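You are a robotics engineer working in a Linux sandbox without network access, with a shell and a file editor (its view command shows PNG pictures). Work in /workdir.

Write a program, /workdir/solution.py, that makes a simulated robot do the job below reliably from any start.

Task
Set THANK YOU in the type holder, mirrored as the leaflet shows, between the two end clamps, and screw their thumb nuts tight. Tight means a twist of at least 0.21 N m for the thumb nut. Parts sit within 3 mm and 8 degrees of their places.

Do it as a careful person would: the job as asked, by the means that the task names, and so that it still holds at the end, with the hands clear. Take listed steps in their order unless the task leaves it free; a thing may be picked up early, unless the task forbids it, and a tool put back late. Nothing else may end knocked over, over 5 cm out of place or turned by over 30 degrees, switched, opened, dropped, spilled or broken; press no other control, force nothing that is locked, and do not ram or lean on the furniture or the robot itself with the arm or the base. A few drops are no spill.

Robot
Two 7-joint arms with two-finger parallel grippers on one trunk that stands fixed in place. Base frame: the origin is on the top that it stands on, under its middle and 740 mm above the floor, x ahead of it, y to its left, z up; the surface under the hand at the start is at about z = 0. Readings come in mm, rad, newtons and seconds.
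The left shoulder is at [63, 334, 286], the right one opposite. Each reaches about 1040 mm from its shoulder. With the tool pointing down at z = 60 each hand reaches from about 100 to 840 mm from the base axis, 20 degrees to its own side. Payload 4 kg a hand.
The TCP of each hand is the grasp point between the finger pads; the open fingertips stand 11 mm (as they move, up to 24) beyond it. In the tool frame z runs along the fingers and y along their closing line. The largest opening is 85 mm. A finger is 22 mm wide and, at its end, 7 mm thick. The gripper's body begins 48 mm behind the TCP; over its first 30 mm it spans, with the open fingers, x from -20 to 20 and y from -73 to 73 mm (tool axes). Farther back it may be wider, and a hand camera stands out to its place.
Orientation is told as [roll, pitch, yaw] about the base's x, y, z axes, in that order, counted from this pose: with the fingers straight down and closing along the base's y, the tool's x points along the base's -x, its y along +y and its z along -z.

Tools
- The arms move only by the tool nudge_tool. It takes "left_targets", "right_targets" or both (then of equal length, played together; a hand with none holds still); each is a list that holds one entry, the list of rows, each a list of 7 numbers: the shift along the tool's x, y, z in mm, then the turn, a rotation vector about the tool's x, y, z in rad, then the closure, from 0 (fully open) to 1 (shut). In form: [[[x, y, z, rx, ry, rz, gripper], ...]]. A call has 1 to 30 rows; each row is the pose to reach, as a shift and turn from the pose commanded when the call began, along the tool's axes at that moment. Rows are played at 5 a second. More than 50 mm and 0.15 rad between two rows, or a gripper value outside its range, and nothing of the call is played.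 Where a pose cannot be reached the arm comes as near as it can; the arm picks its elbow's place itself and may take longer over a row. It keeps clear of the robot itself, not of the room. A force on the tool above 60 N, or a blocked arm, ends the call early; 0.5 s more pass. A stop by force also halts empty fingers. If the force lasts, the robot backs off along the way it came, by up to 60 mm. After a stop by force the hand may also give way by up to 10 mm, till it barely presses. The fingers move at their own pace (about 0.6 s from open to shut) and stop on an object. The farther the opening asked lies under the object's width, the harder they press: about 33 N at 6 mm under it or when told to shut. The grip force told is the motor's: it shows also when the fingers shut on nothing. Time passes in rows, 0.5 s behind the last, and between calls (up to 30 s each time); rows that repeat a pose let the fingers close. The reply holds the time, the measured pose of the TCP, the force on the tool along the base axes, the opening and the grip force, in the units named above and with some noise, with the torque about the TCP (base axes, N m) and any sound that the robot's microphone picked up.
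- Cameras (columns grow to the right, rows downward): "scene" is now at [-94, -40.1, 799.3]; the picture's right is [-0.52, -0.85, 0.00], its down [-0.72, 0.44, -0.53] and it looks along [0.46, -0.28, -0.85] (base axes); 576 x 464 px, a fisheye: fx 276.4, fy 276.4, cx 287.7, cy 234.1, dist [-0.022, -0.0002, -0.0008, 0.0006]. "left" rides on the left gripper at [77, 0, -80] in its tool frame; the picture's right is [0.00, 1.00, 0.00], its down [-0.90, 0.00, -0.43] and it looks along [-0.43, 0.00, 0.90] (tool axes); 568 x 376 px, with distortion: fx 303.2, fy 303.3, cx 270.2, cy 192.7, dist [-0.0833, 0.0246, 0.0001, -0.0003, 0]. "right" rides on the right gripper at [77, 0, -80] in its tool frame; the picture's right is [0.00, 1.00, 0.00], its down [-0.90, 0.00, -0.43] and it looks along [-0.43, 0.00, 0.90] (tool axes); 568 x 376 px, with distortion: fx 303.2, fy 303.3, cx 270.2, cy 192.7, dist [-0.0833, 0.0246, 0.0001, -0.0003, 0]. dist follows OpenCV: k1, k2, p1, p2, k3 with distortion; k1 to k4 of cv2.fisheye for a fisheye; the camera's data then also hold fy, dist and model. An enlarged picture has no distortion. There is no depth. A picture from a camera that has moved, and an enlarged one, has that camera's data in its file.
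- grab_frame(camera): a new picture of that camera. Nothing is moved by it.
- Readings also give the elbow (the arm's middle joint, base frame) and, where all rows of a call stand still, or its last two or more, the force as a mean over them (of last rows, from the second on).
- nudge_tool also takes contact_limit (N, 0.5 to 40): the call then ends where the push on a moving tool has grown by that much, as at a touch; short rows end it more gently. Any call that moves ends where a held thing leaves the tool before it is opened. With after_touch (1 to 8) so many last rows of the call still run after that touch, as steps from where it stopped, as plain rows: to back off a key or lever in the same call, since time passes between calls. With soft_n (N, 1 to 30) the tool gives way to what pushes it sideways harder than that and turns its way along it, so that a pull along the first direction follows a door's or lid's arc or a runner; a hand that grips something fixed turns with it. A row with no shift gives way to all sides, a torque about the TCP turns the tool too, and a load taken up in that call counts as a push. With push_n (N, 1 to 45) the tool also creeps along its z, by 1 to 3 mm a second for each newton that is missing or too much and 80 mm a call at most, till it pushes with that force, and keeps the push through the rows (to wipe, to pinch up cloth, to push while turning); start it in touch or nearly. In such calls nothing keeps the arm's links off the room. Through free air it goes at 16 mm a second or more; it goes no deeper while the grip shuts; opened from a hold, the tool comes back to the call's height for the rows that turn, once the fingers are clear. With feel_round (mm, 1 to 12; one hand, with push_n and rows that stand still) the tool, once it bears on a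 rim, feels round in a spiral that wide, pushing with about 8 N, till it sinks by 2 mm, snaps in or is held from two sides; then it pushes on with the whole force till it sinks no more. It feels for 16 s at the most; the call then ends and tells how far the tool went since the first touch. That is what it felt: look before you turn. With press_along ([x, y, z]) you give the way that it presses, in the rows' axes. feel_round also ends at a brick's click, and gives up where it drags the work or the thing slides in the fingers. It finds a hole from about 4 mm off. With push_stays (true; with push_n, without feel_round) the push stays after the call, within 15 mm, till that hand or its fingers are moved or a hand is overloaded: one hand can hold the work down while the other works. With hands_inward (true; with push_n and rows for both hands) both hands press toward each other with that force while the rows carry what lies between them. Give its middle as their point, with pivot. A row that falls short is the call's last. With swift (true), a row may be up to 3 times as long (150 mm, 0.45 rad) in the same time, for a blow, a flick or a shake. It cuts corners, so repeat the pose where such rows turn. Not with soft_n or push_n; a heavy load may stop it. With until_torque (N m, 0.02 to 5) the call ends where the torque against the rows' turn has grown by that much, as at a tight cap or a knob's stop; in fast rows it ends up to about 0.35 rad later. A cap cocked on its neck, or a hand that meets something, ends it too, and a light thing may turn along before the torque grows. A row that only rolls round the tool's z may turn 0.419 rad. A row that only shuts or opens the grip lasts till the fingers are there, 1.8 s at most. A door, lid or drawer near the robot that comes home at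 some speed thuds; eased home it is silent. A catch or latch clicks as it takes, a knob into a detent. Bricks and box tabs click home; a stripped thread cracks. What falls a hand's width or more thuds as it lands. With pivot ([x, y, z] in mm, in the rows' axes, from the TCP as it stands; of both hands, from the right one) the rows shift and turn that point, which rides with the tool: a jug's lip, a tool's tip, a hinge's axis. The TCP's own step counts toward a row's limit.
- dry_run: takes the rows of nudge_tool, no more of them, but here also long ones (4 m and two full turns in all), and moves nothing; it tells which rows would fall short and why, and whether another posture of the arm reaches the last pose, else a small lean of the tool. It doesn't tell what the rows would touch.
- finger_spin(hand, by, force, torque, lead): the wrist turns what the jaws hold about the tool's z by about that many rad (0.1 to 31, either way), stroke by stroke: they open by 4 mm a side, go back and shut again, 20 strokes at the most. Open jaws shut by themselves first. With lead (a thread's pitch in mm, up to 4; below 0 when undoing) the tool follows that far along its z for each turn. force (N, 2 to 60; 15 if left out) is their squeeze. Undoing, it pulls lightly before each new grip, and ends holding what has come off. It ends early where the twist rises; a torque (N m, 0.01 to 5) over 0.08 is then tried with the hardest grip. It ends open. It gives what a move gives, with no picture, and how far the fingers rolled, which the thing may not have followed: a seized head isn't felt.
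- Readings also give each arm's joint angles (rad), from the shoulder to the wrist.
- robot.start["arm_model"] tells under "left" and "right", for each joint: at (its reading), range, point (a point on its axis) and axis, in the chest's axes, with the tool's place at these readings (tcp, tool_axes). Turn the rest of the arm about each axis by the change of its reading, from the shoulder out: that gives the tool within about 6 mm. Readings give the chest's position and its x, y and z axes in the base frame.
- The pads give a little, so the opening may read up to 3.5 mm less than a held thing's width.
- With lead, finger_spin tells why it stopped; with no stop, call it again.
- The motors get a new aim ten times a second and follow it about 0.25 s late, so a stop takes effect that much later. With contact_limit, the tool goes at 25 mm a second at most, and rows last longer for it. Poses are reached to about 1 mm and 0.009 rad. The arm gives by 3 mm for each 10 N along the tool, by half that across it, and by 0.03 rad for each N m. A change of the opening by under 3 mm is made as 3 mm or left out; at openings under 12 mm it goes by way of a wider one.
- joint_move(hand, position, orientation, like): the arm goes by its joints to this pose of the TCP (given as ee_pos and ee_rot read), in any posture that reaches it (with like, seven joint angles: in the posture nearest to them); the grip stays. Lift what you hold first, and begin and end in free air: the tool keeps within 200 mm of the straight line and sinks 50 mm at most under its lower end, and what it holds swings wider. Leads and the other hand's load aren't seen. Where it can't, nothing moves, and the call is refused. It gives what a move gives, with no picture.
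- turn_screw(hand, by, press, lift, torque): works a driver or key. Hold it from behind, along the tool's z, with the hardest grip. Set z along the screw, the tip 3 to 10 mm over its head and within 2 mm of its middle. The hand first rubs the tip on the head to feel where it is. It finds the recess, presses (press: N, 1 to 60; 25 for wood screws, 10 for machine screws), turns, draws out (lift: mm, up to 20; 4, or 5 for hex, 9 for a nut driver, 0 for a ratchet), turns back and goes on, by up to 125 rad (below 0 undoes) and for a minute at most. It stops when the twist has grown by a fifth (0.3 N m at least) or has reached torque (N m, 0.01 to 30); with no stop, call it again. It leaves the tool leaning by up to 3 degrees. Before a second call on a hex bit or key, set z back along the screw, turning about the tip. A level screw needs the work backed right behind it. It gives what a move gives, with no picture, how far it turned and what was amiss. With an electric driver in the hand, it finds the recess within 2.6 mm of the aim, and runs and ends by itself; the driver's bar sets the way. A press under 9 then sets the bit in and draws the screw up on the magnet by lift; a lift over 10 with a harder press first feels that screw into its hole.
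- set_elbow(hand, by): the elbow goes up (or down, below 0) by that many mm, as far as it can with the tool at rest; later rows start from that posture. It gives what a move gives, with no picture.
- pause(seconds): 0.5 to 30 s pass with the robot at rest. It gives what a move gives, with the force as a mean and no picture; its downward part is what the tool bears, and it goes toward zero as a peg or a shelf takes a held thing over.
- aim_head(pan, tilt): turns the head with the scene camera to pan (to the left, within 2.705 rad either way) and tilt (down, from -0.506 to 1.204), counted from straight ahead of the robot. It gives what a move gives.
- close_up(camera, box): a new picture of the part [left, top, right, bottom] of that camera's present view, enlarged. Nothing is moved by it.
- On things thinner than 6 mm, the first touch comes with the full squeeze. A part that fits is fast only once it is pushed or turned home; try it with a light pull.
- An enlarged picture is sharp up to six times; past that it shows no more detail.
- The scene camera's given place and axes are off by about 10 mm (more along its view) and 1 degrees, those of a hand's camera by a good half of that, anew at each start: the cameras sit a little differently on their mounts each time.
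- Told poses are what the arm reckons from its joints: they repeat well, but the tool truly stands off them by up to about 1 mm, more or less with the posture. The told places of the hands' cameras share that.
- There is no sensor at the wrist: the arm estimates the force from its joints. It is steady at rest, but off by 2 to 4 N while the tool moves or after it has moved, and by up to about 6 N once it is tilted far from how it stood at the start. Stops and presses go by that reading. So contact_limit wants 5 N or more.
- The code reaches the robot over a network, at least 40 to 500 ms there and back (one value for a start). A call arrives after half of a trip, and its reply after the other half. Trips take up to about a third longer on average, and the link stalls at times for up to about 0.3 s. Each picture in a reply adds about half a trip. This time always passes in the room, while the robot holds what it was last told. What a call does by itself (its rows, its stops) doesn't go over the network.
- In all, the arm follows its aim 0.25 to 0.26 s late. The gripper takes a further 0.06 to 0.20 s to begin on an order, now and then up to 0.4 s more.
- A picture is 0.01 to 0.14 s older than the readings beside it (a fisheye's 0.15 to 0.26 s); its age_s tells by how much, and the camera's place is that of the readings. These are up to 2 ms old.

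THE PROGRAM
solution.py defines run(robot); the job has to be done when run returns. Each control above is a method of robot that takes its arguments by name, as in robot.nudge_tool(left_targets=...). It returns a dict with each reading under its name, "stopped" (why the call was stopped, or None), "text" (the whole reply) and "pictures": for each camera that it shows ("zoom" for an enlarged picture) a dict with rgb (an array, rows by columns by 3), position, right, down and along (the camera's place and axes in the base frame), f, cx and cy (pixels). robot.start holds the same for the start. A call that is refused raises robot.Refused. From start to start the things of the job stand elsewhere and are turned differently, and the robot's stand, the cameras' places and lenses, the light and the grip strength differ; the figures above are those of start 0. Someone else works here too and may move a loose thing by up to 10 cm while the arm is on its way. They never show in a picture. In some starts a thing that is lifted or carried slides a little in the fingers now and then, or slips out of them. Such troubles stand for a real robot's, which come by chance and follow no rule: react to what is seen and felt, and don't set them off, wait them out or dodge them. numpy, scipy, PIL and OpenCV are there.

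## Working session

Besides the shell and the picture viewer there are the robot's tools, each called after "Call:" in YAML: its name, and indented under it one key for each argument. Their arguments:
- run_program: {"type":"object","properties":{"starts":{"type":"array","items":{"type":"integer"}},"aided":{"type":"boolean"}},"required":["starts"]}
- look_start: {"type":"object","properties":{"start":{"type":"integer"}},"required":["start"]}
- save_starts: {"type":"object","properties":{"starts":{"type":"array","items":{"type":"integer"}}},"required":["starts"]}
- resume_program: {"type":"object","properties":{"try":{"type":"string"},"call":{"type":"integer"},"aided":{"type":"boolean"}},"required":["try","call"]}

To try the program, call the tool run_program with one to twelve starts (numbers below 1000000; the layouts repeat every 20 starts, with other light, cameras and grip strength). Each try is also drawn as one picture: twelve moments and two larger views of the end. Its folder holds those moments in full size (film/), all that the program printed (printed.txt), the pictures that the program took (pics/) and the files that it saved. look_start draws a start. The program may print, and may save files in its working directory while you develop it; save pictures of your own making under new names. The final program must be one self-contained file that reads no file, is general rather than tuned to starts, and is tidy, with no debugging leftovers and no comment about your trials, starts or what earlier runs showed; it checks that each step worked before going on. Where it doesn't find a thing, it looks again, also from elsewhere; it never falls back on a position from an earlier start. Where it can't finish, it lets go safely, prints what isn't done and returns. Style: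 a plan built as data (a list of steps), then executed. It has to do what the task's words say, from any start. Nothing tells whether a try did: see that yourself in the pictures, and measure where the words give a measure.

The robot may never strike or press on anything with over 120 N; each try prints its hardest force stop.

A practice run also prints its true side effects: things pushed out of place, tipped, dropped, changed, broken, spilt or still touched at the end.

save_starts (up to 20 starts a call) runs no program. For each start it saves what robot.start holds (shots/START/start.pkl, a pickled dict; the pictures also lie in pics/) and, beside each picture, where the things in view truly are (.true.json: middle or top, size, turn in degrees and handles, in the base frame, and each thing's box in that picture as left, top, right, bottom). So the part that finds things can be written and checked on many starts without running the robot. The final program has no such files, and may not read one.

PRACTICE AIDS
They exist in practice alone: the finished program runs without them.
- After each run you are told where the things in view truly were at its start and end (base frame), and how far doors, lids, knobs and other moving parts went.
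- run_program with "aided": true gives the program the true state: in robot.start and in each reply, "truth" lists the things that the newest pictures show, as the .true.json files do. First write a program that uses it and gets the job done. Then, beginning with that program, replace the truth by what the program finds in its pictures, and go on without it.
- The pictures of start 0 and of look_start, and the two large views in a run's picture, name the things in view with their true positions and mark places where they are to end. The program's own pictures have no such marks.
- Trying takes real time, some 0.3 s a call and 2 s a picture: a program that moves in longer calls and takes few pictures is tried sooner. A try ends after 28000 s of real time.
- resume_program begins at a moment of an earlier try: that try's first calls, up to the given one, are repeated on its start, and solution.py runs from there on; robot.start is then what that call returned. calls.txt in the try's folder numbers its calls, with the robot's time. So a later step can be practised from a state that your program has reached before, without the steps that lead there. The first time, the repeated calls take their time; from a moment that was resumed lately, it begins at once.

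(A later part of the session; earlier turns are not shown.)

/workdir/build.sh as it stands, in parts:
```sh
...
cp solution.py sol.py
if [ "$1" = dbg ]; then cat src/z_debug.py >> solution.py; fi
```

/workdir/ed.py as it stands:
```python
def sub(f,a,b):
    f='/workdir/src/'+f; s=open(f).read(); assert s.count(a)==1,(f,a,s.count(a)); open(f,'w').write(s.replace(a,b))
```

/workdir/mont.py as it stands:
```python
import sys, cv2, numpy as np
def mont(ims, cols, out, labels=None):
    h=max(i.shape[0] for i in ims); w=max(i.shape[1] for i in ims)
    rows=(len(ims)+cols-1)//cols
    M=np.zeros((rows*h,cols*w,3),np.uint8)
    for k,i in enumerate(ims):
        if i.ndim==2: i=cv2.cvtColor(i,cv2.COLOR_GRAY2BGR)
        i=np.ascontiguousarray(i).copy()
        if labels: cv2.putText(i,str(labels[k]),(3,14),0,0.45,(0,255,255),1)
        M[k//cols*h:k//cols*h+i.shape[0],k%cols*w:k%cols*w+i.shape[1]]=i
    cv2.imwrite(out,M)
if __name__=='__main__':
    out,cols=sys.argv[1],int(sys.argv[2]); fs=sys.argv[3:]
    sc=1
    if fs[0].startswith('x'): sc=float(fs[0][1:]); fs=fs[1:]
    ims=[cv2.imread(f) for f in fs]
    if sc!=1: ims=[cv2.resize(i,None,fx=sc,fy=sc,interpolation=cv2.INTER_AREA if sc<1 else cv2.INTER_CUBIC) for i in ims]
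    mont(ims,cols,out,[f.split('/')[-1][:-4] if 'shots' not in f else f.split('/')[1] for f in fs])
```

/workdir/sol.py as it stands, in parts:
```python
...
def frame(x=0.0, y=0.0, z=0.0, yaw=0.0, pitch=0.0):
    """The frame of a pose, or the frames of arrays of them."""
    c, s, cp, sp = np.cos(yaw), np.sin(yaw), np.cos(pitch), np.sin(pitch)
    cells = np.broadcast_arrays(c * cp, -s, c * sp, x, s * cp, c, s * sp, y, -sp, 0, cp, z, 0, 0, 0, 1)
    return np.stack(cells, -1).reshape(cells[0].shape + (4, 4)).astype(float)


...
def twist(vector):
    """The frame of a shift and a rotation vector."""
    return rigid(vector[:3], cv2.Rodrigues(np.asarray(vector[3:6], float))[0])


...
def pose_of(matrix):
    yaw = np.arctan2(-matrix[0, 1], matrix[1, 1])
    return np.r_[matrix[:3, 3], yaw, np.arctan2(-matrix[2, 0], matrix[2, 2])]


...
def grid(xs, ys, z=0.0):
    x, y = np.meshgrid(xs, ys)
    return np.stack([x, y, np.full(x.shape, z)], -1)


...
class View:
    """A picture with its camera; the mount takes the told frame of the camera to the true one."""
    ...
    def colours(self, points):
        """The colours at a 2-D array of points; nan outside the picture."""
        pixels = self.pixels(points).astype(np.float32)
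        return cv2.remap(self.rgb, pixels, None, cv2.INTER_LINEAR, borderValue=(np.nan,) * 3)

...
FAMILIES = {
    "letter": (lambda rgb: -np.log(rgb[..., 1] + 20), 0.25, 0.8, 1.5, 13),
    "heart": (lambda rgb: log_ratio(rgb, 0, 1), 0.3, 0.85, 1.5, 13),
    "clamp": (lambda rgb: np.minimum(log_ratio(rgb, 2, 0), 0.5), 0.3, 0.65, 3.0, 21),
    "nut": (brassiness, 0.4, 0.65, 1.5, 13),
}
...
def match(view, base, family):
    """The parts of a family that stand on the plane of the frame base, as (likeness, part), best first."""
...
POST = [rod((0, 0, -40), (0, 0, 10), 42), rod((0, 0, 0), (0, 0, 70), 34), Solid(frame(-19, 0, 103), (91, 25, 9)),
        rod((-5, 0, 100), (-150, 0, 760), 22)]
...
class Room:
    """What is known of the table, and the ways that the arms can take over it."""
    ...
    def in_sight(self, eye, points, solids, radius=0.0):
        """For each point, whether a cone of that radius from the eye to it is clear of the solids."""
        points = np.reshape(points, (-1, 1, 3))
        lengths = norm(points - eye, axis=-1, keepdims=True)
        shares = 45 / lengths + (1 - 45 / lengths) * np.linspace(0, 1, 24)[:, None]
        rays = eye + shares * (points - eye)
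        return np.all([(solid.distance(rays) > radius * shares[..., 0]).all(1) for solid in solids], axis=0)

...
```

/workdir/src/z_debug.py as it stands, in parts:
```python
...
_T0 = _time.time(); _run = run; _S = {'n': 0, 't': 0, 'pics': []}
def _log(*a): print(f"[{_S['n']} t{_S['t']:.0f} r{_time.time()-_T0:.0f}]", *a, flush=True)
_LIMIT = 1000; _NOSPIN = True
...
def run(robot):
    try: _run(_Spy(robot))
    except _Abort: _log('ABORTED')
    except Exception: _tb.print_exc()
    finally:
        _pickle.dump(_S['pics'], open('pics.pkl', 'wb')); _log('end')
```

```bash
cd /workdir && python - <<'E'
from ed import sub
sub('z_debug.py', '''def _log(*a): print(f"[{_S['n']} t{_S['t']:.0f} r{_time.time()-_T0:.0f}]", *a, flush=True)''',
'''import builtins as _b
_F = []
def _out(*a):
    if not _F: _F.append(open('log.txt', 'w'))
    _b.print(*a, file=_F[0], flush=True)
def _log(*a): _out(f"[{_S['n']} t{_S['t']:.0f} r{_time.time()-_T0:.0f}]", *a)
def print(*a):
    _out(*a)
    if not str(a[0]).startswith(('Done', 'Not done')): _b.print(_S['n'], str(a[0])[:100])''')
sub('z_debug.py', "_pickle.dump(_S['pics'], open('pics.pkl', 'wb')); _log('end')", "_pickle.dump(_S['pics'], open('pics.pkl', 'wb')); _log('end'); _b.print('end', _S['n'], _S['t'])")
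E
for s in 5 16 8; do echo == $s; grep -E "notice|calibrate|plan|left out|Setback" runs/017_start$s/printed.txt | cut -c1-250 | head -40; done
```

```text
== 5
[11 t15 r30] calibrate mount [ 0.05  1.49 -2.91  0.41 -0.24 -0.11] holder [ 336.79  166.68   -0.   -134.64] err 0.04 cpu 0.0
[11 t15 r30] calibrate mount [-4.94 -1.8  -0.57 -0.68 -0.64  0.34] holder [ 336.79  166.68   -0.   -134.64] err 0.07 cpu 0.1
[34 t46 r76] calibrate mount [-1.75  0.29 -3.47  0.43 -0.75  0.04] holder [ 335.52  160.25   -0.   -134.99] err 0.12 cpu 0.1
[34 t46 r76] calibrate mount [-1.77  0.29 -3.41  0.43 -0.74  0.04] holder [ 335.53  160.24   -0.   -134.99] err 0.12 cpu 0.1
[34 t46 r76] calibrate mount [-3.79 -0.66 -1.43 -0.74 -0.34  0.6 ] holder [ 335.53  160.24   -0.   -134.99] err 0.07 cpu 0.0
[57 t76 r126] calibrate mount [-0.89  0.47  5.18  0.08  0.1   0.15] holder [ 336.07  159.26   -0.   -134.89] err 0.14 cpu 0.2
[57 t76 r127] calibrate mount [-0.87  0.48  5.11  0.1   0.1   0.14] holder [ 335.99  159.2    -0.   -134.9 ] err 0.13 cpu 0.2
[57 t76 r127] calibrate mount [-3.31 -0.46 -1.22 -0.7  -0.31  0.5 ] holder [ 335.99  159.2    -0.   -134.9 ] err 0.07 cpu 0.1
[57 t76 r142] notice heart[392, 328, -27] H[702, 305, -126] clamp[490, 442, 126] nut[686, 393, -135] | H clamp heart nut unseen 345 cpu 2.4
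[57 t76 r149] notice heart[477, 141, -72] O[570, 243, -126] H[701, 304, -126] N[537, 196, 36] | H N O clamp heart heart nut unseen 345 cpu 3.0
[57 t76 r157] notice Y[9, 168, -144] K[168, 82, 63] U[319, -3, 27] | H K N O U Y clamp heart heart nut unseen 345 cpu 2.9
[57 t76 r167] notice nut[182, -44, -135] A[287, -60, -18] K[166, 81, 63] nut[684, 393, -135] | A H K N O U Y clamp heart heart nut nut unseen 345 cpu 3.8
[57 t76 r175] notice clamp[86, -109, -108] nut[182, -43, -135] Y[8, 168, -144] | A H K N O U Y clamp clamp heart heart nut nut unseen 345 cpu 2.5
[57 t76 r183] notice nut[181, -43, -135] T[306, -269, -81] clamp[85, -110, -108] A[286, -59, -18] | A H K N O T U Y clamp clamp heart heart nut nut unseen 345 cpu 2.9
[57 t76 r188] notice heart[479, 146, -72] A[291, -54, -18] U[324, 2, 27] K[172, 86, 63] nut[189, -37, -135] | A H K N O T U Y clamp clamp heart heart nut nut unseen 345 cpu 2.8
[57 t76 r194] notice heart[394, 330, -27] U[322, 1, 27] O[572, 247, -126] N[539, 200, 36] clamp[485, 398, -126] | A H K N O T U Y clamp clamp clamp heart heart nut nut unseen 345 cpu 2.8
[57 t76 r200] notice heart[393, 332, -27] | A H K N O T U Y clamp clamp clamp heart heart nut nut unseen 345 cpu 2.6
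[57 t76 r206] notice U[322, 2, 27] | A H K N O T U Y clamp clamp clamp heart heart nut nut unseen 345 cpu 2.8
[57 t76 r206] plan hang the clamp at x -100, y 0: left final pick [  84.75 -110.     25.7     1.26   -0.  ] put [406.5  230.05  38.24   3.93   0.  ] cpu 0.1
[60 t110 r234] notice clamp[90, -109, -108] A[288, -57, -18] | A H K N O T U Y clamp clamp clamp heart heart nut nut unseen 334 cpu 0.8
[70 t130 r264] plan hang the clamp at x 100, y 0: NONE cpu 0.3
Setback: there is no way to take the clamp.
[70 t130 r264] plan hang the clamp at x 100, y 0: NONE cpu 0.2
Setback: there is no way to take the clamp.
[70 t130 r264] plan hang the clamp at x 100, y 0: NONE cpu 0.2
Setback: there is no way to take the clamp.
[70 t130 r264] plan hang the clamp at x 100, y 0: NONE cpu 0.2
Setback: there is no way to take the clamp.
[70 t130 r265] plan hang the clamp at x 100, y 0: NONE cpu 0.2
Setback: there is no way to take the clamp.
[70 t130 r265] plan hang the clamp at x 100, y 0: NONE cpu 0.2
Setback: there is no way to take the clamp.
[70 t130 r265] plan hang the clamp at x 100, y 0: NONE cpu 0.2
Setback: there is no way to take the clamp.
[70 t130 r265] plan hang the clamp at x 100, y 0: NONE cpu 0.2
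Setback: there is no way to take the clamp.
== 16
[10 t9 r25] calibrate mount [-0.08  1.07 -2.83 -0.44  0.27  0.15] holder [195.52 -88.54  -0.   -45.18] err 0.05 cpu 0.0
[10 t9 r25] calibrate mount [-2.59 -1.67 -3.06 -0.6  -1.19  1.61] holder [195.52 -88.54  -0.   -45.18] err 0.06 cpu 0.0
[31 t30 r56] calibrate mount [ 0.69 -1.83 -6.16 -0.49  0.03 -0.05] holder [194.38 -89.3   -0.   -45.01] err 0.13 cpu 0.2
[31 t30 r56] calibrate mount [ 0.72 -1.82 -6.13 -0.48  0.02 -0.06] holder [194.38 -89.3   -0.   -45.01] err 0.12 cpu 0.2
[31 t30 r56] calibrate mount [-1.84 -0.9  -4.14 -0.62 -1.17  1.44] holder [194.38 -89.3   -0.   -45.01] err 0.06 cpu 0.0
The right hand's camera could not be calibrated, so that hand is left out.
[31 t30 r161] notice clamp[-56, 140, -117] nut[35, 229, -45] H[106, 126, 9] O[-64, -66, 117] | H O clamp nut unseen 345 cpu 3.0
[31 t30 r167] notice  | H O clamp nut unseen 345 cpu 2.8
[31 t30 r174] notice heart[159, -241, 72] heart[275, 11, -45] A[298, -380, 90] N[279, -51, 27] Y[328, -206, 108] U[341, -77, 18] O[-65, -66, 117] K[237, -474, 0] | A H K N O U Y clamp heart heart nut unseen 345 cpu 2.9
[31 t30 r181] notice U[341, -77, 18] nut[36, 228, -45] T[408, -203, -36] H[105, 125, 9] nut[573, -266, -45] | A H K N O T U Y clamp heart heart nut nut unseen 345 cpu 3.3
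[31 t30 r184] notice heart[158, -240, 81] K[237, -473, 0] clamp[534, -357, -45] | A H K N O T U Y clamp clamp heart heart nut nut unseen 345 cpu 2.3
[31 t30 r188] notice U[340, -76, 18] | A H K N O T U Y clamp clamp heart heart nut nut unseen 345 cpu 3.0
[31 t30 r192] notice heart[277, 13, -45] Y[331, -203, 108] N[281, -49, 27] T[410, -201, -36] A[301, -377, 90] | A H K N O T U Y clamp clamp heart heart nut nut unseen 345 cpu 3.5
[31 t30 r196] notice heart[164, -241, 72] H[110, 125, 9] U[345, -77, 27] N[282, -50, 27] nut[49, 215, -45] | A H K N O T U Y clamp clamp heart heart nut nut unseen 345 cpu 3.4
[31 t30 r196] plan hang the clamp at x -100, y 0: left RELOC pick [ 527.21 -350.18   28.6     2.36    0.4 ] put [ 221.99 -303.47   28.28    2.56    0.4 ] cpu 0.3
[38 t69 r228] notice clamp[539, -355, -45] nut[583, -269, -45] T[508, -359, -45] | A H K N O T T U Y clamp clamp heart heart nut nut unseen 327 cpu 0.6
[38 t69 r229] plan hang the clamp at x -100, y 0: left RELOC pick [-38.33 142.62  24.41   2.67  -0.8 ] put [ 228.88 -290.74   24.14    4.13   -0.8 ] cpu 0.9
[41 t75 r238] notice heart[66, 181, 162] clamp[-47, 136, -117] nut[49, 211, -45] | A H K N O T T U Y clamp clamp heart heart heart nut nut unseen 318 cpu 2.1
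[41 t75 r240] plan hang the clamp at x -100, y 0: left RELOC pick [-32.55 139.8   25.29   2.67  -0.6 ] put [ -27.36 -208.4    24.83    4.13   -0.6 ] cpu 1.2
[44 t80 r247] notice heart[58, 190, 36] clamp[-50, 138, -117] nut[45, 217, -45] | A H K N O T T U Y clamp clamp heart heart heart nut nut unseen 313 cpu 2.8
[51 t97 r268] notice  | A H K N O T T U Y clamp heart heart heart nut nut unseen 304 cpu 1.4
[55 t106 r282] plan hang the clamp at x -100, y 0: left final pick [ -24.88 -223.65   25.65   -0.59   -0.  ] put [123.63 -18.63  38.14   2.36  -0.  ] cpu 0.6
[60 t116 r297] notice clamp[-26, -226, -36] | A H K N O T T U Y clamp clamp heart heart heart nut nut unseen 292 cpu 1.1
[72 t136 r331] plan hang the clamp at x 100, y 0: NONE cpu 0.1
Setback: there is no way to take the clamp.
[72 t136 r331] plan hang the clamp at x 100, y 0: NONE cpu 0.1
Setback: there is no way to take the clamp.
[72 t136 r331] plan hang the clamp at x 100, y 0: NONE cpu 0.1
Setback: there is no way to take the clamp.
[72 t136 r331] plan hang the clamp at x 100, y 0: NONE cpu 0.1
Setback: there is no way to take the clamp.
[72 t136 r331] plan hang the clamp at x 100, y 0: NONE cpu 0.1
Setback: there is no way to take the clamp.
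[72 t136 r331] plan hang the clamp at x 100, y 0: NONE cpu 0.1
Setback: there is no way to take the clamp.
[72 t136 r331] plan hang the clamp at x 100, y 0: NONE cpu 0.1
Setback: there is no way to take the clamp.
[72 t136 r331] plan hang the clamp at x 100, y 0: NONE cpu 0.1
Setback: there is no way to take the clamp.
== 8
[12 t12 r29] calibrate mount [-0.    1.77 -4.61 -0.39  0.16  0.08] holder [270.88 -87.61  -0.   -44.98] err 0.05 cpu 0.0
[12 t12 r29] calibrate mount [-2.21 -2.54 14.56  1.17 -0.28 -0.62] holder [270.88 -87.61  -0.   -44.98] err 0.07 cpu 0.0
[32 t34 r63] calibrate mount [-4.08 -3.14 -7.43 -0.25  0.4   0.2 ] holder [264.03 -89.33  -0.   -45.  ] err 0.16 cpu 0.1
[32 t34 r63] calibrate mount [-4.08 -3.14 -7.44 -0.25  0.4   0.2 ] holder [264.03 -89.33  -0.   -45.  ] err 0.15 cpu 0.1
[32 t34 r63] calibrate mount [-0.24 -0.19 10.72  1.01 -0.15 -0.67] holder [264.03 -89.33  -0.   -45.  ] err 0.06 cpu 0.0
[56 t64 r107] calibrate mount [ 3.3  -0.71  3.17  0.55 -0.33 -0.69] holder [265.18 -88.58   0.   -44.95] err 0.11 cpu 0.2
[56 t64 r107] calibrate mount [ 3.3  -0.72  3.17  0.55 -0.33 -0.69] holder [265.2  -88.59   0.   -44.95] err 0.11 cpu 0.2
[56 t64 r107] calibrate mount [-0.5  -0.65 11.14  1.02 -0.21 -0.68] holder [265.2  -88.59   0.   -44.95] err 0.06 cpu 0.0
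[56 t64 r119] notice O[78, -156, -9] heart[214, 157, 9] N[106, -66, -45] nut[-7, 253, -45] H[106, 28, 27] clamp[-50, 115, 117] | H N O clamp heart nut unseen 345 cpu 2.4
[56 t64 r122] notice heart[214, 157, 9] heart[268, 65, 117] nut[-7, 252, -45] clamp[-52, 115, 117] | H N O clamp heart heart nut unseen 345 cpu 2.4
[56 t64 r127] notice A[180, -215, 72] K[266, -386, -27] | A H K N O clamp heart heart nut unseen 345 cpu 2.8
[56 t64 r134] notice heart[268, 65, 117] heart[213, 157, 9] T[539, -186, 18] U[516, -241, 18] N[105, -66, -45] H[106, 26, 27] nut[448, -228, -45] | A H K N O T U clamp heart heart nut nut unseen 345 cpu 3.3
[56 t64 r139] notice Y[625, -387, 126] clamp[498, -368, -9] | A H K N O T U Y clamp clamp heart heart nut nut unseen 345 cpu 1.9
[56 t64 r145] notice Y[625, -387, 126] U[515, -241, 18] clamp[495, -368, -9] | A H K N O T U Y clamp clamp heart heart nut nut unseen 345 cpu 2.4
[56 t64 r153] notice heart[270, 61, 117] T[538, -185, 18] O[84, -155, -9] A[183, -214, 72] U[514, -240, 18] N[110, -67, -45] nut[444, -223, -45] | A H K N O T U Y clamp clamp heart heart nut nut unseen 345 cpu 3.1
[56 t64 r161] notice heart[216, 151, 9] A[184, -216, 72] | A H K N O T U Y clamp clamp heart heart nut nut unseen 345 cpu 3.2
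[56 t64 r169] notice heart[270, 63, 117] T[538, -183, 18] O[85, -155, -9] N[111, -66, -45] nut[448, -224, -45] | A H K N O T U Y clamp clamp heart heart nut nut unseen 345 cpu 2.9
[56 t64 r175] notice heart[218, 152, 9] A[186, -215, 72] H[114, 24, 27] | A H K N O T U Y clamp clamp heart heart nut nut unseen 345 cpu 2.3
[56 t64 r176] plan hang the clamp at x -100, y 0: right final pick [ 495.24 -367.76   25.53    2.99   -0.  ] put [194.42 -18.03  38.28   5.5    0.  ] cpu 0.1
[59 t96 r204] notice clamp[504, -366, -9] U[517, -242, 9] nut[453, -228, -45] | A H K N O T U Y clamp clamp heart heart nut nut unseen 333 cpu 0.9
[69 t114 r232] plan hang the clamp at x 100, y 0: right RELOC pick [-44.15 107.9   24.76   6.76   0.2 ] put [ 56.77 113.76  24.79   7.27   0.2 ] cpu 0.5
[73 t120 r239] notice clamp[-45, 111, 117] | A H K N O T U Y clamp heart heart nut nut unseen 325 cpu 0.9
[79 t137 r268] notice H[111, 26, 27] nut[-1, 247, -45] | A H K N O T U Y heart heart nut nut unseen 318 cpu 0.9
[82 t145 r277] plan hang the clamp at x 100, y 0: right final pick [ 45.81 116.22  26.56   5.7    0.  ] put [ 335.96 -159.32   37.98    2.36   -0.  ] cpu 0.1
[85 t154 r294] notice clamp[44, 117, 144] | A H K N O T U Y clamp heart heart nut nut unseen 310 cpu 1.0
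[98 t176 r333] plan set the K at x -49, y 28: right RELOC pick [ 269.93 -388.11   37.86    2.67   -0.2 ] put [ 389.52 -395.18   37.86    2.56   -0.2 ] cpu 0.7
[101 t179 r338] notice K[271, -383, -18] | A H K N O T U Y heart heart nut nut unseen 297 cpu 0.9
[107 t188 r351] notice nut[451, -243, -45] | A H N O T U Y heart heart nut nut unseen 286 cpu 1.3
[110 t195 r362] plan set the K at x -49, y 28: right final pick [ 385.66 -392.62   36.14    2.56   -0.  ] put [250.79 -34.19  48.93   2.36  -0.  ] cpu 0.1
[113 t196 r366] notice K[388, -393, -36] | A H K N O T U Y heart heart nut nut unseen 284 cpu 0.7
[125 t212 r392] plan set the N at x -25, y 28: left final pick [111.38 -66.53  36.84   2.36  -0.  ] put [266.78 -51.97  48.84   2.36  -0.  ] cpu 0.1
[131 t220 r405] notice O[84, -156, -9] N[111, -68, -45] | A H N O T U Y heart heart nut nut unseen 271 cpu 1.0
[143 t237 r433] plan set the A at x -0, y 28: left final pick [ 186.11 -215.31   36.51    4.4     0.  ] put [283.89 -69.08  48.83   2.36  -0.  ] cpu 0.0
[150 t249 r451] notice A[184, -215, 72] O[84, -156, -9] | A H O T U Y heart heart nut nut unseen 262 cpu 0.8
Setback: the fingers did not shut on the A.
[154 t257 r463] plan set the A at x -0, y 28: left final pick [ 183.19 -215.72   36.68    4.43   -0.  ] put [283.89 -69.08  48.83   2.36  -0.  ] cpu 0.1
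[157 t258 r467] notice O[84, -156, -9] A[88, -204, 72] | A H O T U Y heart heart nut nut unseen 262 cpu 1.1
[157 t258 r467] plan set the A at x -0, y 28: left final pick [  87.6  -203.56   36.66    4.4     0.  ] put [283.89 -69.08  48.83   2.36  -0.  ] cpu 0.1
[160 t261 r473] notice A[85, -203, 72] O[83, -157, -9] | A H O T U Y heart heart nut nut unseen 263 cpu 0.7
[172 t279 r505] plan set the H at x 24, y 28: left final pick [110.94  25.75  37.04   3.61   0.  ] put [301.   -86.2   48.82   2.36  -0.  ] cpu 0.1
```

```bash
cd /workdir && cat > tmp/v1.py <<'E'
import sys,pickle; sys.path.insert(0,'/workdir')
import numpy as np, cv2
from mont import mont
ims=[];lab=[]
for run,calls in (('017_start5',None),('017_start16',(38,41,44)),('017_start8',(281,))):
    P=pickle.load(open(f'runs/{run}/pics.pkl','rb'))
    print(run,[n for n,p in P])
    if calls is None:
        hand=[(n,p) for n,p in P if 12<n<=57]
        sel=[hand[0],hand[5],hand[6]]
    else: sel=[(n,p) for n,p in P if n in calls]
    for n,p in sel: ims.append(p['rgb'][...,::-1]); lab.append(f'{run} {n}')
mont(ims,3,'tmp/m.png',lab)
E
python tmp/v1.py
```

```text
017_start5 [2, 3, 4, 5, 6, 7, 11, 14, 19, 22, 27, 31, 34, 39, 42, 45, 50, 54, 57, 60, 66, 70]
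017_start16 [2, 3, 4, 5, 6, 7, 10, 14, 17, 20, 25, 28, 31, 38, 41, 44, 51, 60, 68, 72]
017_start8 [2, 3, 4, 5, 6, 7, 12, 15, 18, 21, 26, 29, 32, 39, 42, 45, 50, 53, 56, 59, 65, 69, 73, 79, 85, 94, 98, 101, 107, 113, 119, 121, 125, 131, 137, 139, 143, 150, 157, 160, 166, 168, 172, 175, 176, 177, 178, 179, 180, 181, 182, 185, 190, 195, 200, 203, 204, 205, 206, 207, 208, 209, 210, 213, 216, 217, 218, 219, 220, 221, 222, 223, 226, 229, 230, 231, 232, 233, 234, 235, 236, 239, 242, 243, 244, 245, 246, 247, 248, 249, 252, 255, 256, 257, 258, 259, 260, 261, 262, 265, 268, 269, 270, 271, 272, 273, 274, 275, 278, 281]
```

View /workdir/tmp/m.png

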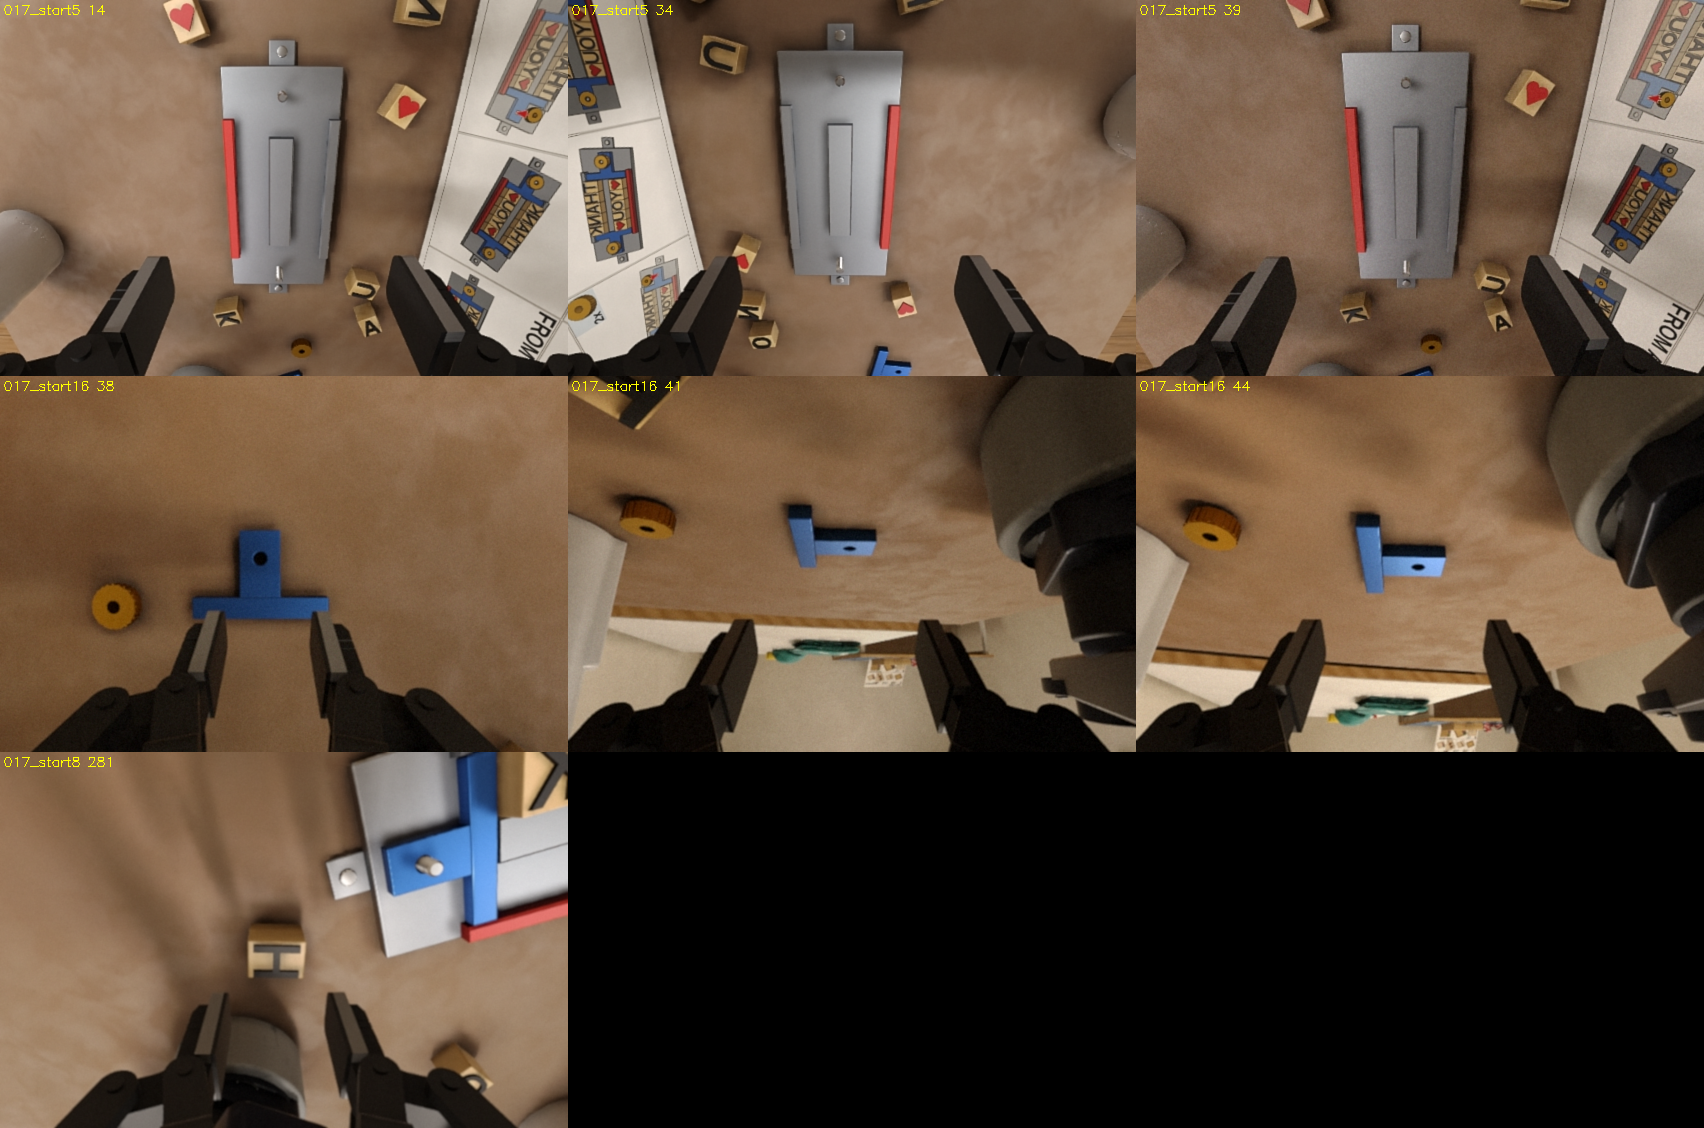

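```bash
cd /workdir && export OMP_NUM_THREADS=1; cat > tmp/v2.py <<'E'
import sys,pickle; sys.path.insert(0,'/workdir')
from sol import *
import sol
P=dict(pickle.load(open('runs/017_start8/pics.pkl','rb')))
m=twist(np.array([3.3,-0.72,3.17,0.55,-0.33,-0.69])/[1,1,1,57.3,57.3,57.3]); H=frame(265.2,-88.59,0,np.radians(-44.95))
v=View(P[281],m)
f=list(FAMILIES['letter']); f[2]=0.5; FAMILIES['letter']=tuple(f)
for lk,p in match(v,H,'letter'): print(lk,p.kind,pose_of(p.place), Room([]).in_sight(v.eye,p.top,POST))
im=v.colours(grid(np.arange(80,140,.25),np.arange(-5,55,.25),28.6))
cv2.imwrite('tmp/a.png',cv2.resize(np.nan_to_num(im)[::-1,:,::-1],None,fx=2,fy=2))
print(v.eye)
E
python tmp/v2.py
```

```text
0.7533879 T [206.796761   -11.91985148   0.          -2.35532183  -0.        ] [ True]
0.7084795 T [183.49556772 -50.12396634   0.           2.35706715  -0.        ] [ True]
0.69393903 H [114.49066757  20.88007408   0.           0.47211156  -0.        ] [ True]
0.67922926 A [69.93740372 27.20515747  0.          1.57166899 -0.        ] [ True]
0.6780387 Y [133.57143619  33.6246521    0.          -2.35532183  -0.        ] [ True]
0.666606 T [44.48342049 25.06162352  0.          1.72874862 -0.        ] [ True]
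0.6651656 T [57.1965281  42.04328701  0.          1.72874862 -0.        ] [ True]
0.66277665 T [  97.71818979 -206.11592586    0.           -1.72700329   -0.        ] [ True]
0.66078925 T [201.55177499 -78.74604486   0.          -2.35532183  -0.        ] [ True]
0.6491577 T [77.38886451 -3.5474966   0.         -0.47036623 -0.        ] [ True]
0.64154595 T [189.79658549  22.00645148   0.           2.35706715  -0.        ] [ True]
0.6284768 A [158.00085807  -5.5984705    0.           2.67122642  -0.        ] [ True]
0.62599236 T [ 88.04544461 -60.81386806   0.           2.35706715  -0.        ] [ True]
0.6184583 T [101.80162558 -23.67874338   0.           2.35706715  -0.        ] [ True]
0.61048925 Y [ 1.16726762e+02 -1.10639886e+02  0.00000000e+00  8.72664626e-04
 -0.00000000e+00] [ True]
0.6022906 Y [191.93641704   0.79510733   0.          -2.82656072  -0.        ] [ True]
0.5955747 K [225.90900003 -35.23770557   0.           1.41458936  -0.        ] [ True]
0.5880127 A [-72.24469001  88.59939354   0.           1.10043009  -0.        ] [ True]
0.5730079 T [100.76040342 -45.9535241    0.           2.51414679  -0.        ] [ True]
0.5636355 A [  74.35960928 -178.55913511    0.           -3.14071999   -0.        ] [ True]
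0.5574499 A [ 2.43540249e+01 -1.47245709e+00  0.00000000e+00  8.72664626e-04
 -0.00000000e+00] [False]
0.5542045 K [-7.46761933  0.62109443  0.         -0.7845255  -0.        ] [False]
0.54769063 T [ 45.59128588 -29.03109904   0.          -0.47036623  -0.        ] [ True]
0.5467505 T [161.15969736  20.9208005    0.          -0.7845255   -0.        ] [ True]
0.5425391 N [113.41242139  41.03168407   0.          -0.3132866   -0.        ] [ True]
0.5418478 T [167.59585281 -61.80510779   0.          -1.09868476  -0.        ] [ True]
0.5337028 T [  97.63118335 -106.41390768    0.            2.35706715   -0.        ] [ True]
0.5259215 A [  44.60374855 -112.82414631    0.            2.67122642   -0.        ] [ True]
0.52246 T [87.97695018 17.67495476  0.          1.88582826 -0.        ] [ True]
0.52012664 A [-30.82434863  26.05656565   0.           1.41458936  -0.        ] [False]
0.5174719 Y [145.28589926 -20.45881445   0.          -0.47036623  -0.        ] [ True]
0.51615506 A [29.62307653 37.77658233  0.         -1.2557644  -0.        ] [ True]
0.5109731 T [194.02256376  41.10202971   0.          -2.51240146  -0.        ] [ True]
0.51090616 T [109.28455678 -90.49382955   0.           2.98538569  -0.        ] [ True]
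0.5081523 A [226.95207339 -15.08424438   0.          -0.62744587  -0.        ] [ True]
0.50739074 T [ 73.18510066 -48.09890925   0.           2.67122642  -0.        ] [ True]
[179.36946269  55.94384805 167.62213765][ WARN:0@1.301] global loadsave.cpp:1063 imwrite_ Unsupported depth image for selected encoder is fallbacked to CV_8U.
```

View /workdir/tmp/a.png

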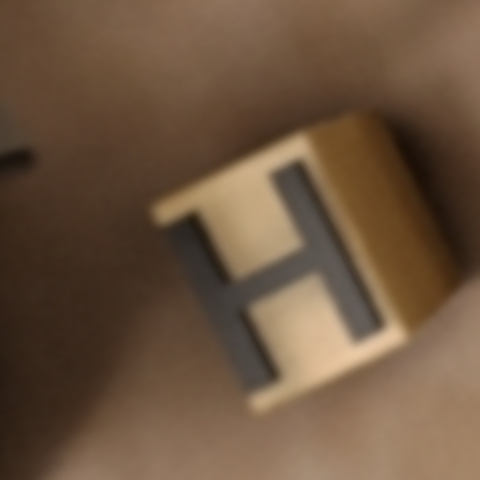

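```bash
cd /workdir && export OMP_NUM_THREADS=1; sed -n 1,45p runs/017_start16/printed.txt | cut -c1-230; cat tmp/t_plan.py
```

```text
[1 t1 r1] nudge l 1  [447.4, 107.4, 330.7] [-0.002, -0.002, 0.0] F [0.5, -1.4, 0.6] w 85.2 q [ 0.12  0.39 -0.6   1.37  0.22  1.45  2.43] 0.8 
[1 t1 r1] fit share 0.99 n 104 d [ 2.73  0.34 -0.69 -0.78 -1.36 -0.15] at [ 200.16 -110.12   -0.69   -0.77] cpu 0.1
[7 t1 r18] find_leaflet [ 20.   174.     0.    -0.03] 0.78 cpu 4.4
[7 t1 r18] find_wall [ -0.   392.     0.     0.02] 0.25 cpu 0.1
[9 t9 r24] nudge l 10  [93.7, -48.6, 329.8] [0.004, -0.003, -0.522] F [2.7, -0.7, 2.9] w 85.2 q [ 0.8   0.28 -0.89  1.57  0.22  1.4   1.95] 2.9 
[10 t9 r25] fit share 1.00 n 104 d [ 0.71 -0.66 -4.38 -0.51  0.35  0.18] at [191.84 -88.83  -4.38  -0.79] cpu 0.0
[10 t9 r25] calibrate mount [-0.08  1.07 -2.83 -0.44  0.27  0.15] holder [195.52 -88.54  -0.   -45.18] err 0.05 cpu 0.0
[10 t9 r25] calibrate mount [-2.59 -1.67 -3.06 -0.6  -1.19  1.61] holder [195.52 -88.54  -0.   -45.18] err 0.06 cpu 0.0
[10 t9 r30] find_leaflet [ 20.   174.    -0.    -0.03] 0.85 cpu 4.1
[10 t9 r30] find_wall [ -0. 400.   0.   0.] 0.27 cpu 0.1
[12 t15 r35] nudge l 3  [160.3, -52.9, 219.2] [-0.002, 0.009, -0.791] F [2.8, 0.4, 1.8] w 85.2 q [ 0.68  0.45 -0.89  1.77  0.37  1.11  2.24] 2.0 
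[13 t17 r37] set_e l 0 {'by': 300} [160.2, -52.9, 219.8] [-0.002, 0.002, -0.79] F [1.0, -1.5, 1.3] w 85.2 q [ 1.04  0.33 -0.35  1.79  0.12  1.05  2.49] 1.2 ['left hand out of reach, approached as far as the arm can: row 1']
[14 t17 r38] fit share 1.00 n 128 d [ 0.75 -2.28 -5.21 -0.03  0.38  0.08] at [194.43 -90.68  -5.21  -0.79] cpu 0.0
[16 t18 r39] nudge l 3  [124.7, -18.1, 110.6] [-0.002, 0.002, -0.79] F [0.8, -1.8, 0.9] w 85.2 q [ 1.12  0.44 -0.34  2.09  0.23  0.66  2.32] 1.0 
[17 t18 r40] fit share 0.66 n 90 d [ 1.01 -2.23 -5.71  0.32  0.27  0.06] at [194.65 -90.83  -5.71  -0.79] cpu 0.1
[19 t20 r42] nudge l 5  [266.0, -159.2, 109.7] [-0.002, 0.005, -0.791] F [-0.1, -1.1, -1.1] w 85.2 q [ 1.    0.74 -0.28  1.47  0.23  0.97  2.58] 1.3 
[20 t20 r43] fit share 0.50 n 80 d [ 2.19 -1.91 -3.82  0.31  0.45  0.11] at [195.71 -91.44  -3.82  -0.79] cpu 0.0
[22 t25 r47] nudge l 20  [265.6, -159.2, 110.4] [0.002, 0.0, 1.946] F [2.4, -0.3, -1.3] w 85.2 q [ 1.42  0.74  0.43  1.49 -0.35  0.99  0.3 ] 3.3 
[24 t27 r48] nudge l 3  [266.1, -159.5, 110.0] [0.004, 0.002, 2.358] F [2.9, 0.0, 1.0] w 85.2 q [ 1.47  0.75  0.53  1.5  -0.42  1.   -0.05] 1.1 
[25 t27 r50] fit share 0.68 n 90 d [-2.8  -0.34 -5.14  0.16 -0.29  0.08] at [193.3  -86.79  -5.14  -0.79] cpu 0.1
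[27 t29 r52] nudge l 5  [124.3, -17.3, 110.1] [0.004, 0.003, 2.356] F [3.2, -0.9, 0.4] w 85.2 q [ 1.8   0.44  0.56  2.12 -0.37  0.68 -0.21] 1.5 
[28 t29 r52] fit share 0.50 n 81 d [-2.88 -0.72 -4.48  0.18 -0.28  0.13] at [192.98 -87.01  -4.48  -0.79] cpu 0.0
[30 t30 r54] nudge l 5  [230.7, -124.0, 219.9] [-0.004, -0.003, 2.354] F [3.4, -0.7, -0.4] w 85.2 q [ 1.6   0.54  0.62  1.51 -0.32  1.2  -0.14] 1.3 
[31 t30 r55] fit share 0.98 n 128 d [-0.4  -0.53 -4.17  0.19 -0.15  0.11] at [194.86 -88.63  -4.17  -0.79] cpu 0.0
[31 t30 r56] calibrate mount [ 0.69 -1.83 -6.16 -0.49  0.03 -0.05] holder [194.38 -89.3   -0.   -45.01] err 0.13 cpu 0.2
[31 t30 r56] calibrate mount [ 0.72 -1.82 -6.13 -0.48  0.02 -0.06] holder [194.38 -89.3   -0.   -45.01] err 0.12 cpu 0.2
[31 t30 r56] calibrate mount [-1.84 -0.9  -4.14 -0.62 -1.17  1.44] holder [194.38 -89.3   -0.   -45.01] err 0.06 cpu 0.0
[31 t30 r62] find_leaflet [ 20.   174.     0.    -0.03] 0.85 cpu 4.2
[31 t30 r62] find_wall [  0. 396.   0.  -0.] 0.28 cpu 0.1
The right hand's camera could not be calibrated, so that hand is left out.
[31 t30 r161] notice clamp[-56, 140, -117] nut[35, 229, -45] H[106, 126, 9] O[-64, -66, 117] | H O clamp nut unseen 345 cpu 3.0
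[31 t30 r167] notice  | H O clamp nut unseen 345 cpu 2.8
[31 t30 r174] notice heart[159, -241, 72] heart[275, 11, -45] A[298, -380, 90] N[279, -51, 27] Y[328, -206, 108] U[341, -77, 18] O[-65, -66, 117] K[237, -474, 0] | A H K N O U Y clamp heart heart nut unseen 345 cpu 2.9
[31 t30 r181] notice U[341, -77, 18] nut[36, 228, -45] T[408, -203, -36] H[105, 125, 9] nut[573, -266, -45] | A H K N O T U Y clamp heart heart nut nut unseen 345 cpu 3.3
[31 t30 r184] notice heart[158, -240, 81] K[237, -473, 0] clamp[534, -357, -45] | A H K N O T U Y clamp clamp heart heart nut nut unseen 345 cpu 2.3
[31 t30 r188] notice U[340, -76, 18] | A H K N O T U Y clamp clamp heart heart nut nut unseen 345 cpu 3.0
[31 t30 r192] notice heart[277, 13, -45] Y[331, -203, 108] N[281, -49, 27] T[410, -201, -36] A[301, -377, 90] | A H K N O T U Y clamp clamp heart heart nut nut unseen 345 cpu 3.5
[31 t30 r196] notice heart[164, -241, 72] H[110, 125, 9] U[345, -77, 27] N[282, -50, 27] nut[49, 215, -45] | A H K N O T U Y clamp clamp heart heart nut nut unseen 345 cpu 3.4
[31 t30 r196] plan hang the clamp at x -100, y 0: left RELOC pick [ 527.21 -350.18   28.6     2.36    0.4 ] put [ 221.99 -303.47   28.28    2.56    0.4 ] cpu 0.3
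[33 t64 r221] nudge r 14  [499.1, -466.3, 329.5] [-0.003, -0.002, -1.943] F [0.9, 1.9, 1.6] w 85.2 q [-0.77  0.46 -0.77  1.32  0.32  1.49  1.23] 3.7 
[34 t65 r222] set_e r 0 {'by': 300} [499.3, -466.2, 330.3] [-0.002, -0.005, -1.939] F [0.0, 1.5, -0.3] w 85.2 q [-0.71  0.43 -0.65  1.32  0.26  1.48  1.28] 0.9 ['right hand out of reach, approached as far as the arm can: row 1']
[36 t68 r225] nudge l 9  [507.9, -332.3, 92.4] [0.002, 0.394, 2.356] F [3.2, -0.9, 1.3] w 36.9 q [ 1.17  1.16  0.55  0.73 -0.5   0.95 -0.02] 2.0 
[37 t69 r227] set_e l 0 {'by': 300} [508.2, -331.5, 92.3] [0.002, 0.398, 2.356] F [2.0, -0.5, 0.7] w 36.9 q [ 1.15  1.15  0.48  0.74 -0.44  0.93 -0.04] 2.0 ['left hand out of reach, approached as far as the arm can: row 1']
[38 t69 r228] notice clamp[539, -355, -45] nut[583, -269, -45] T[508, -359, -45] | A H K N O T T U Y clamp clamp heart heart nut nut unseen 327 cpu 0.6
[38 t69 r228] fit share 0.85 n 123 d [ 0.13  0.09 -0.07 -0.03 -0.05  0.28] at [ 539.56 -355.26   -0.01   -0.78] cpu 0.0
import sys,json,time,pickle; sys.path.insert(0,'/workdir')
from sol import *
import sol
np.set_printoptions(suppress=True,linewidth=200,precision=2)
M,HH=pickle.load(open('tmp/scene_mounts.pkl','rb'))
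def kind(t):
    n=t['name'].split(); return n[1].upper() if n[0]=='letter' else 'heart' if n[0]=='heart' else n[-1]
def truth(s):
    T={}
    for cam in ('scene','left','right'):
        for t in json.load(open(f'shots/{s}/pics/000_{cam}.true.json'))['things']:
            T[(t['name'],tuple(t['centre']))]=t
    return list(T.values())
class R: pass
def setup(s):
    r=R(); r.start=pickle.load(open(f'shots/{s}/start.pkl','rb'))
    arms=[Arm(r,n) for n in ('left','right')]; room=Room(arms); room.holder=HH[s]
    for a in arms: a.holder=HH[s]
    room.furnish([View(r.start['pictures']['scene'],twist(M[s]))])
    for t in truth(s):
        if t['name']!='leaflet':
            pl=frame(*t['centre'][:2],0,np.radians(t['yaw']))
            if kind(t)=='clamp': pl=pl@frame(10.5)
            room.loose.append(Part(kind(t),pl))
    return arms,room
def sim(room,arm,pose,balls):
    path=room.way(arm,arm.pose,pose,balls)
    if path is None: return None
    n=len(path); fresh=False; k=0
    while len(path):
        ok=room.easy(arm,arm.joints,path[:ROWS],elbow_free=True); c=len(ok) if ok.all() else np.argmin(ok)
        if c==0 and fresh: print('STUCK',arm.name,path[0]); return None
        for T in frame(*path[:c].T):
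            for _ in range(2): arm.joints,_=arm.toward(arm.joints,T,True)
        if c: arm.pose=path[c-1]
        path=path[c:]; fresh=False
        if not ok.all() or abs(arm.joints[2])>.45: arm.joints=arm.posture(arm.pose); sim.resets+=1; fresh=True; k+=1
    return round(n/5,1),k
sim.resets=0
def shuffle(room,seed):
    g=np.random.default_rng(seed); P=[p.place for p in room.loose]; kinds=[p.kind for p in room.loose]
    B=[i for i,k in enumerate(kinds) if k not in('clamp','nut')]; perm=dict(zip(B,g.permutation(B)))
    for i,p in enumerate(room.loose):
        c=10.5*(p.kind=='clamp'); p.place=P[perm.get(i,i)]@frame(-c)@frame(yaw=g.uniform(0,7))@frame(c)
if __name__=='__main__':
  seed=int(sys.argv[1])
  for s in [int(a) for a in sys.argv[2:]]:
    arms,room=setup(s); T=0; t0=time.time(); sim.resets=0; out=[]; rel=0
    if seed: shuffle(room,seed*100+s)
    for a in arms:
        a.pose=np.r_[a.pose[:2],330,a.polar(a.pose)[0]+pi,0]; a.joints=a.posture(a.pose)
    for step in PLAN:
        if not any(q.kind==step.kind for q in room.loose): continue
        for k in range(3):
            t=time.time(); p=room.plan(step)
            if p is None: out.append(('  ',step.kind,'NO PLAN',[pose_of(q.place)[[0,1,3]] for q in room.loose if q.kind==step.kind],round(time.time()-t,1))); break
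            hold,goal,final=p; arm=hold.arm; pick,put=hold.pose(hold.part.place),hold.pose(goal); rel+=not final
            a=sim(room,arm,above(pick),hold.balls()); b=a and sim(room,arm,above(put),hold.balls())
            if (k and not final) or not b or time.time()-t>6 or abs(pick[4])>.5: out.append(('  ',step.kind,arm.name,'final' if final else 'RELOC',pick,put,a,b,round(time.time()-t,1)))
            if not b: continue
            T+=a[0]+b[0]; hold.part.place=goal
            if final: room.loose.remove(hold.part); room.placed[step]=hold.part; break
    print('START',s,'travel',round(T),'cpu',round(time.time()-t0),'resets',sim.resets,'reloc',rel,'left',len(room.loose))
    for o in out: print(*o)
    sys.stdout.flush()
```

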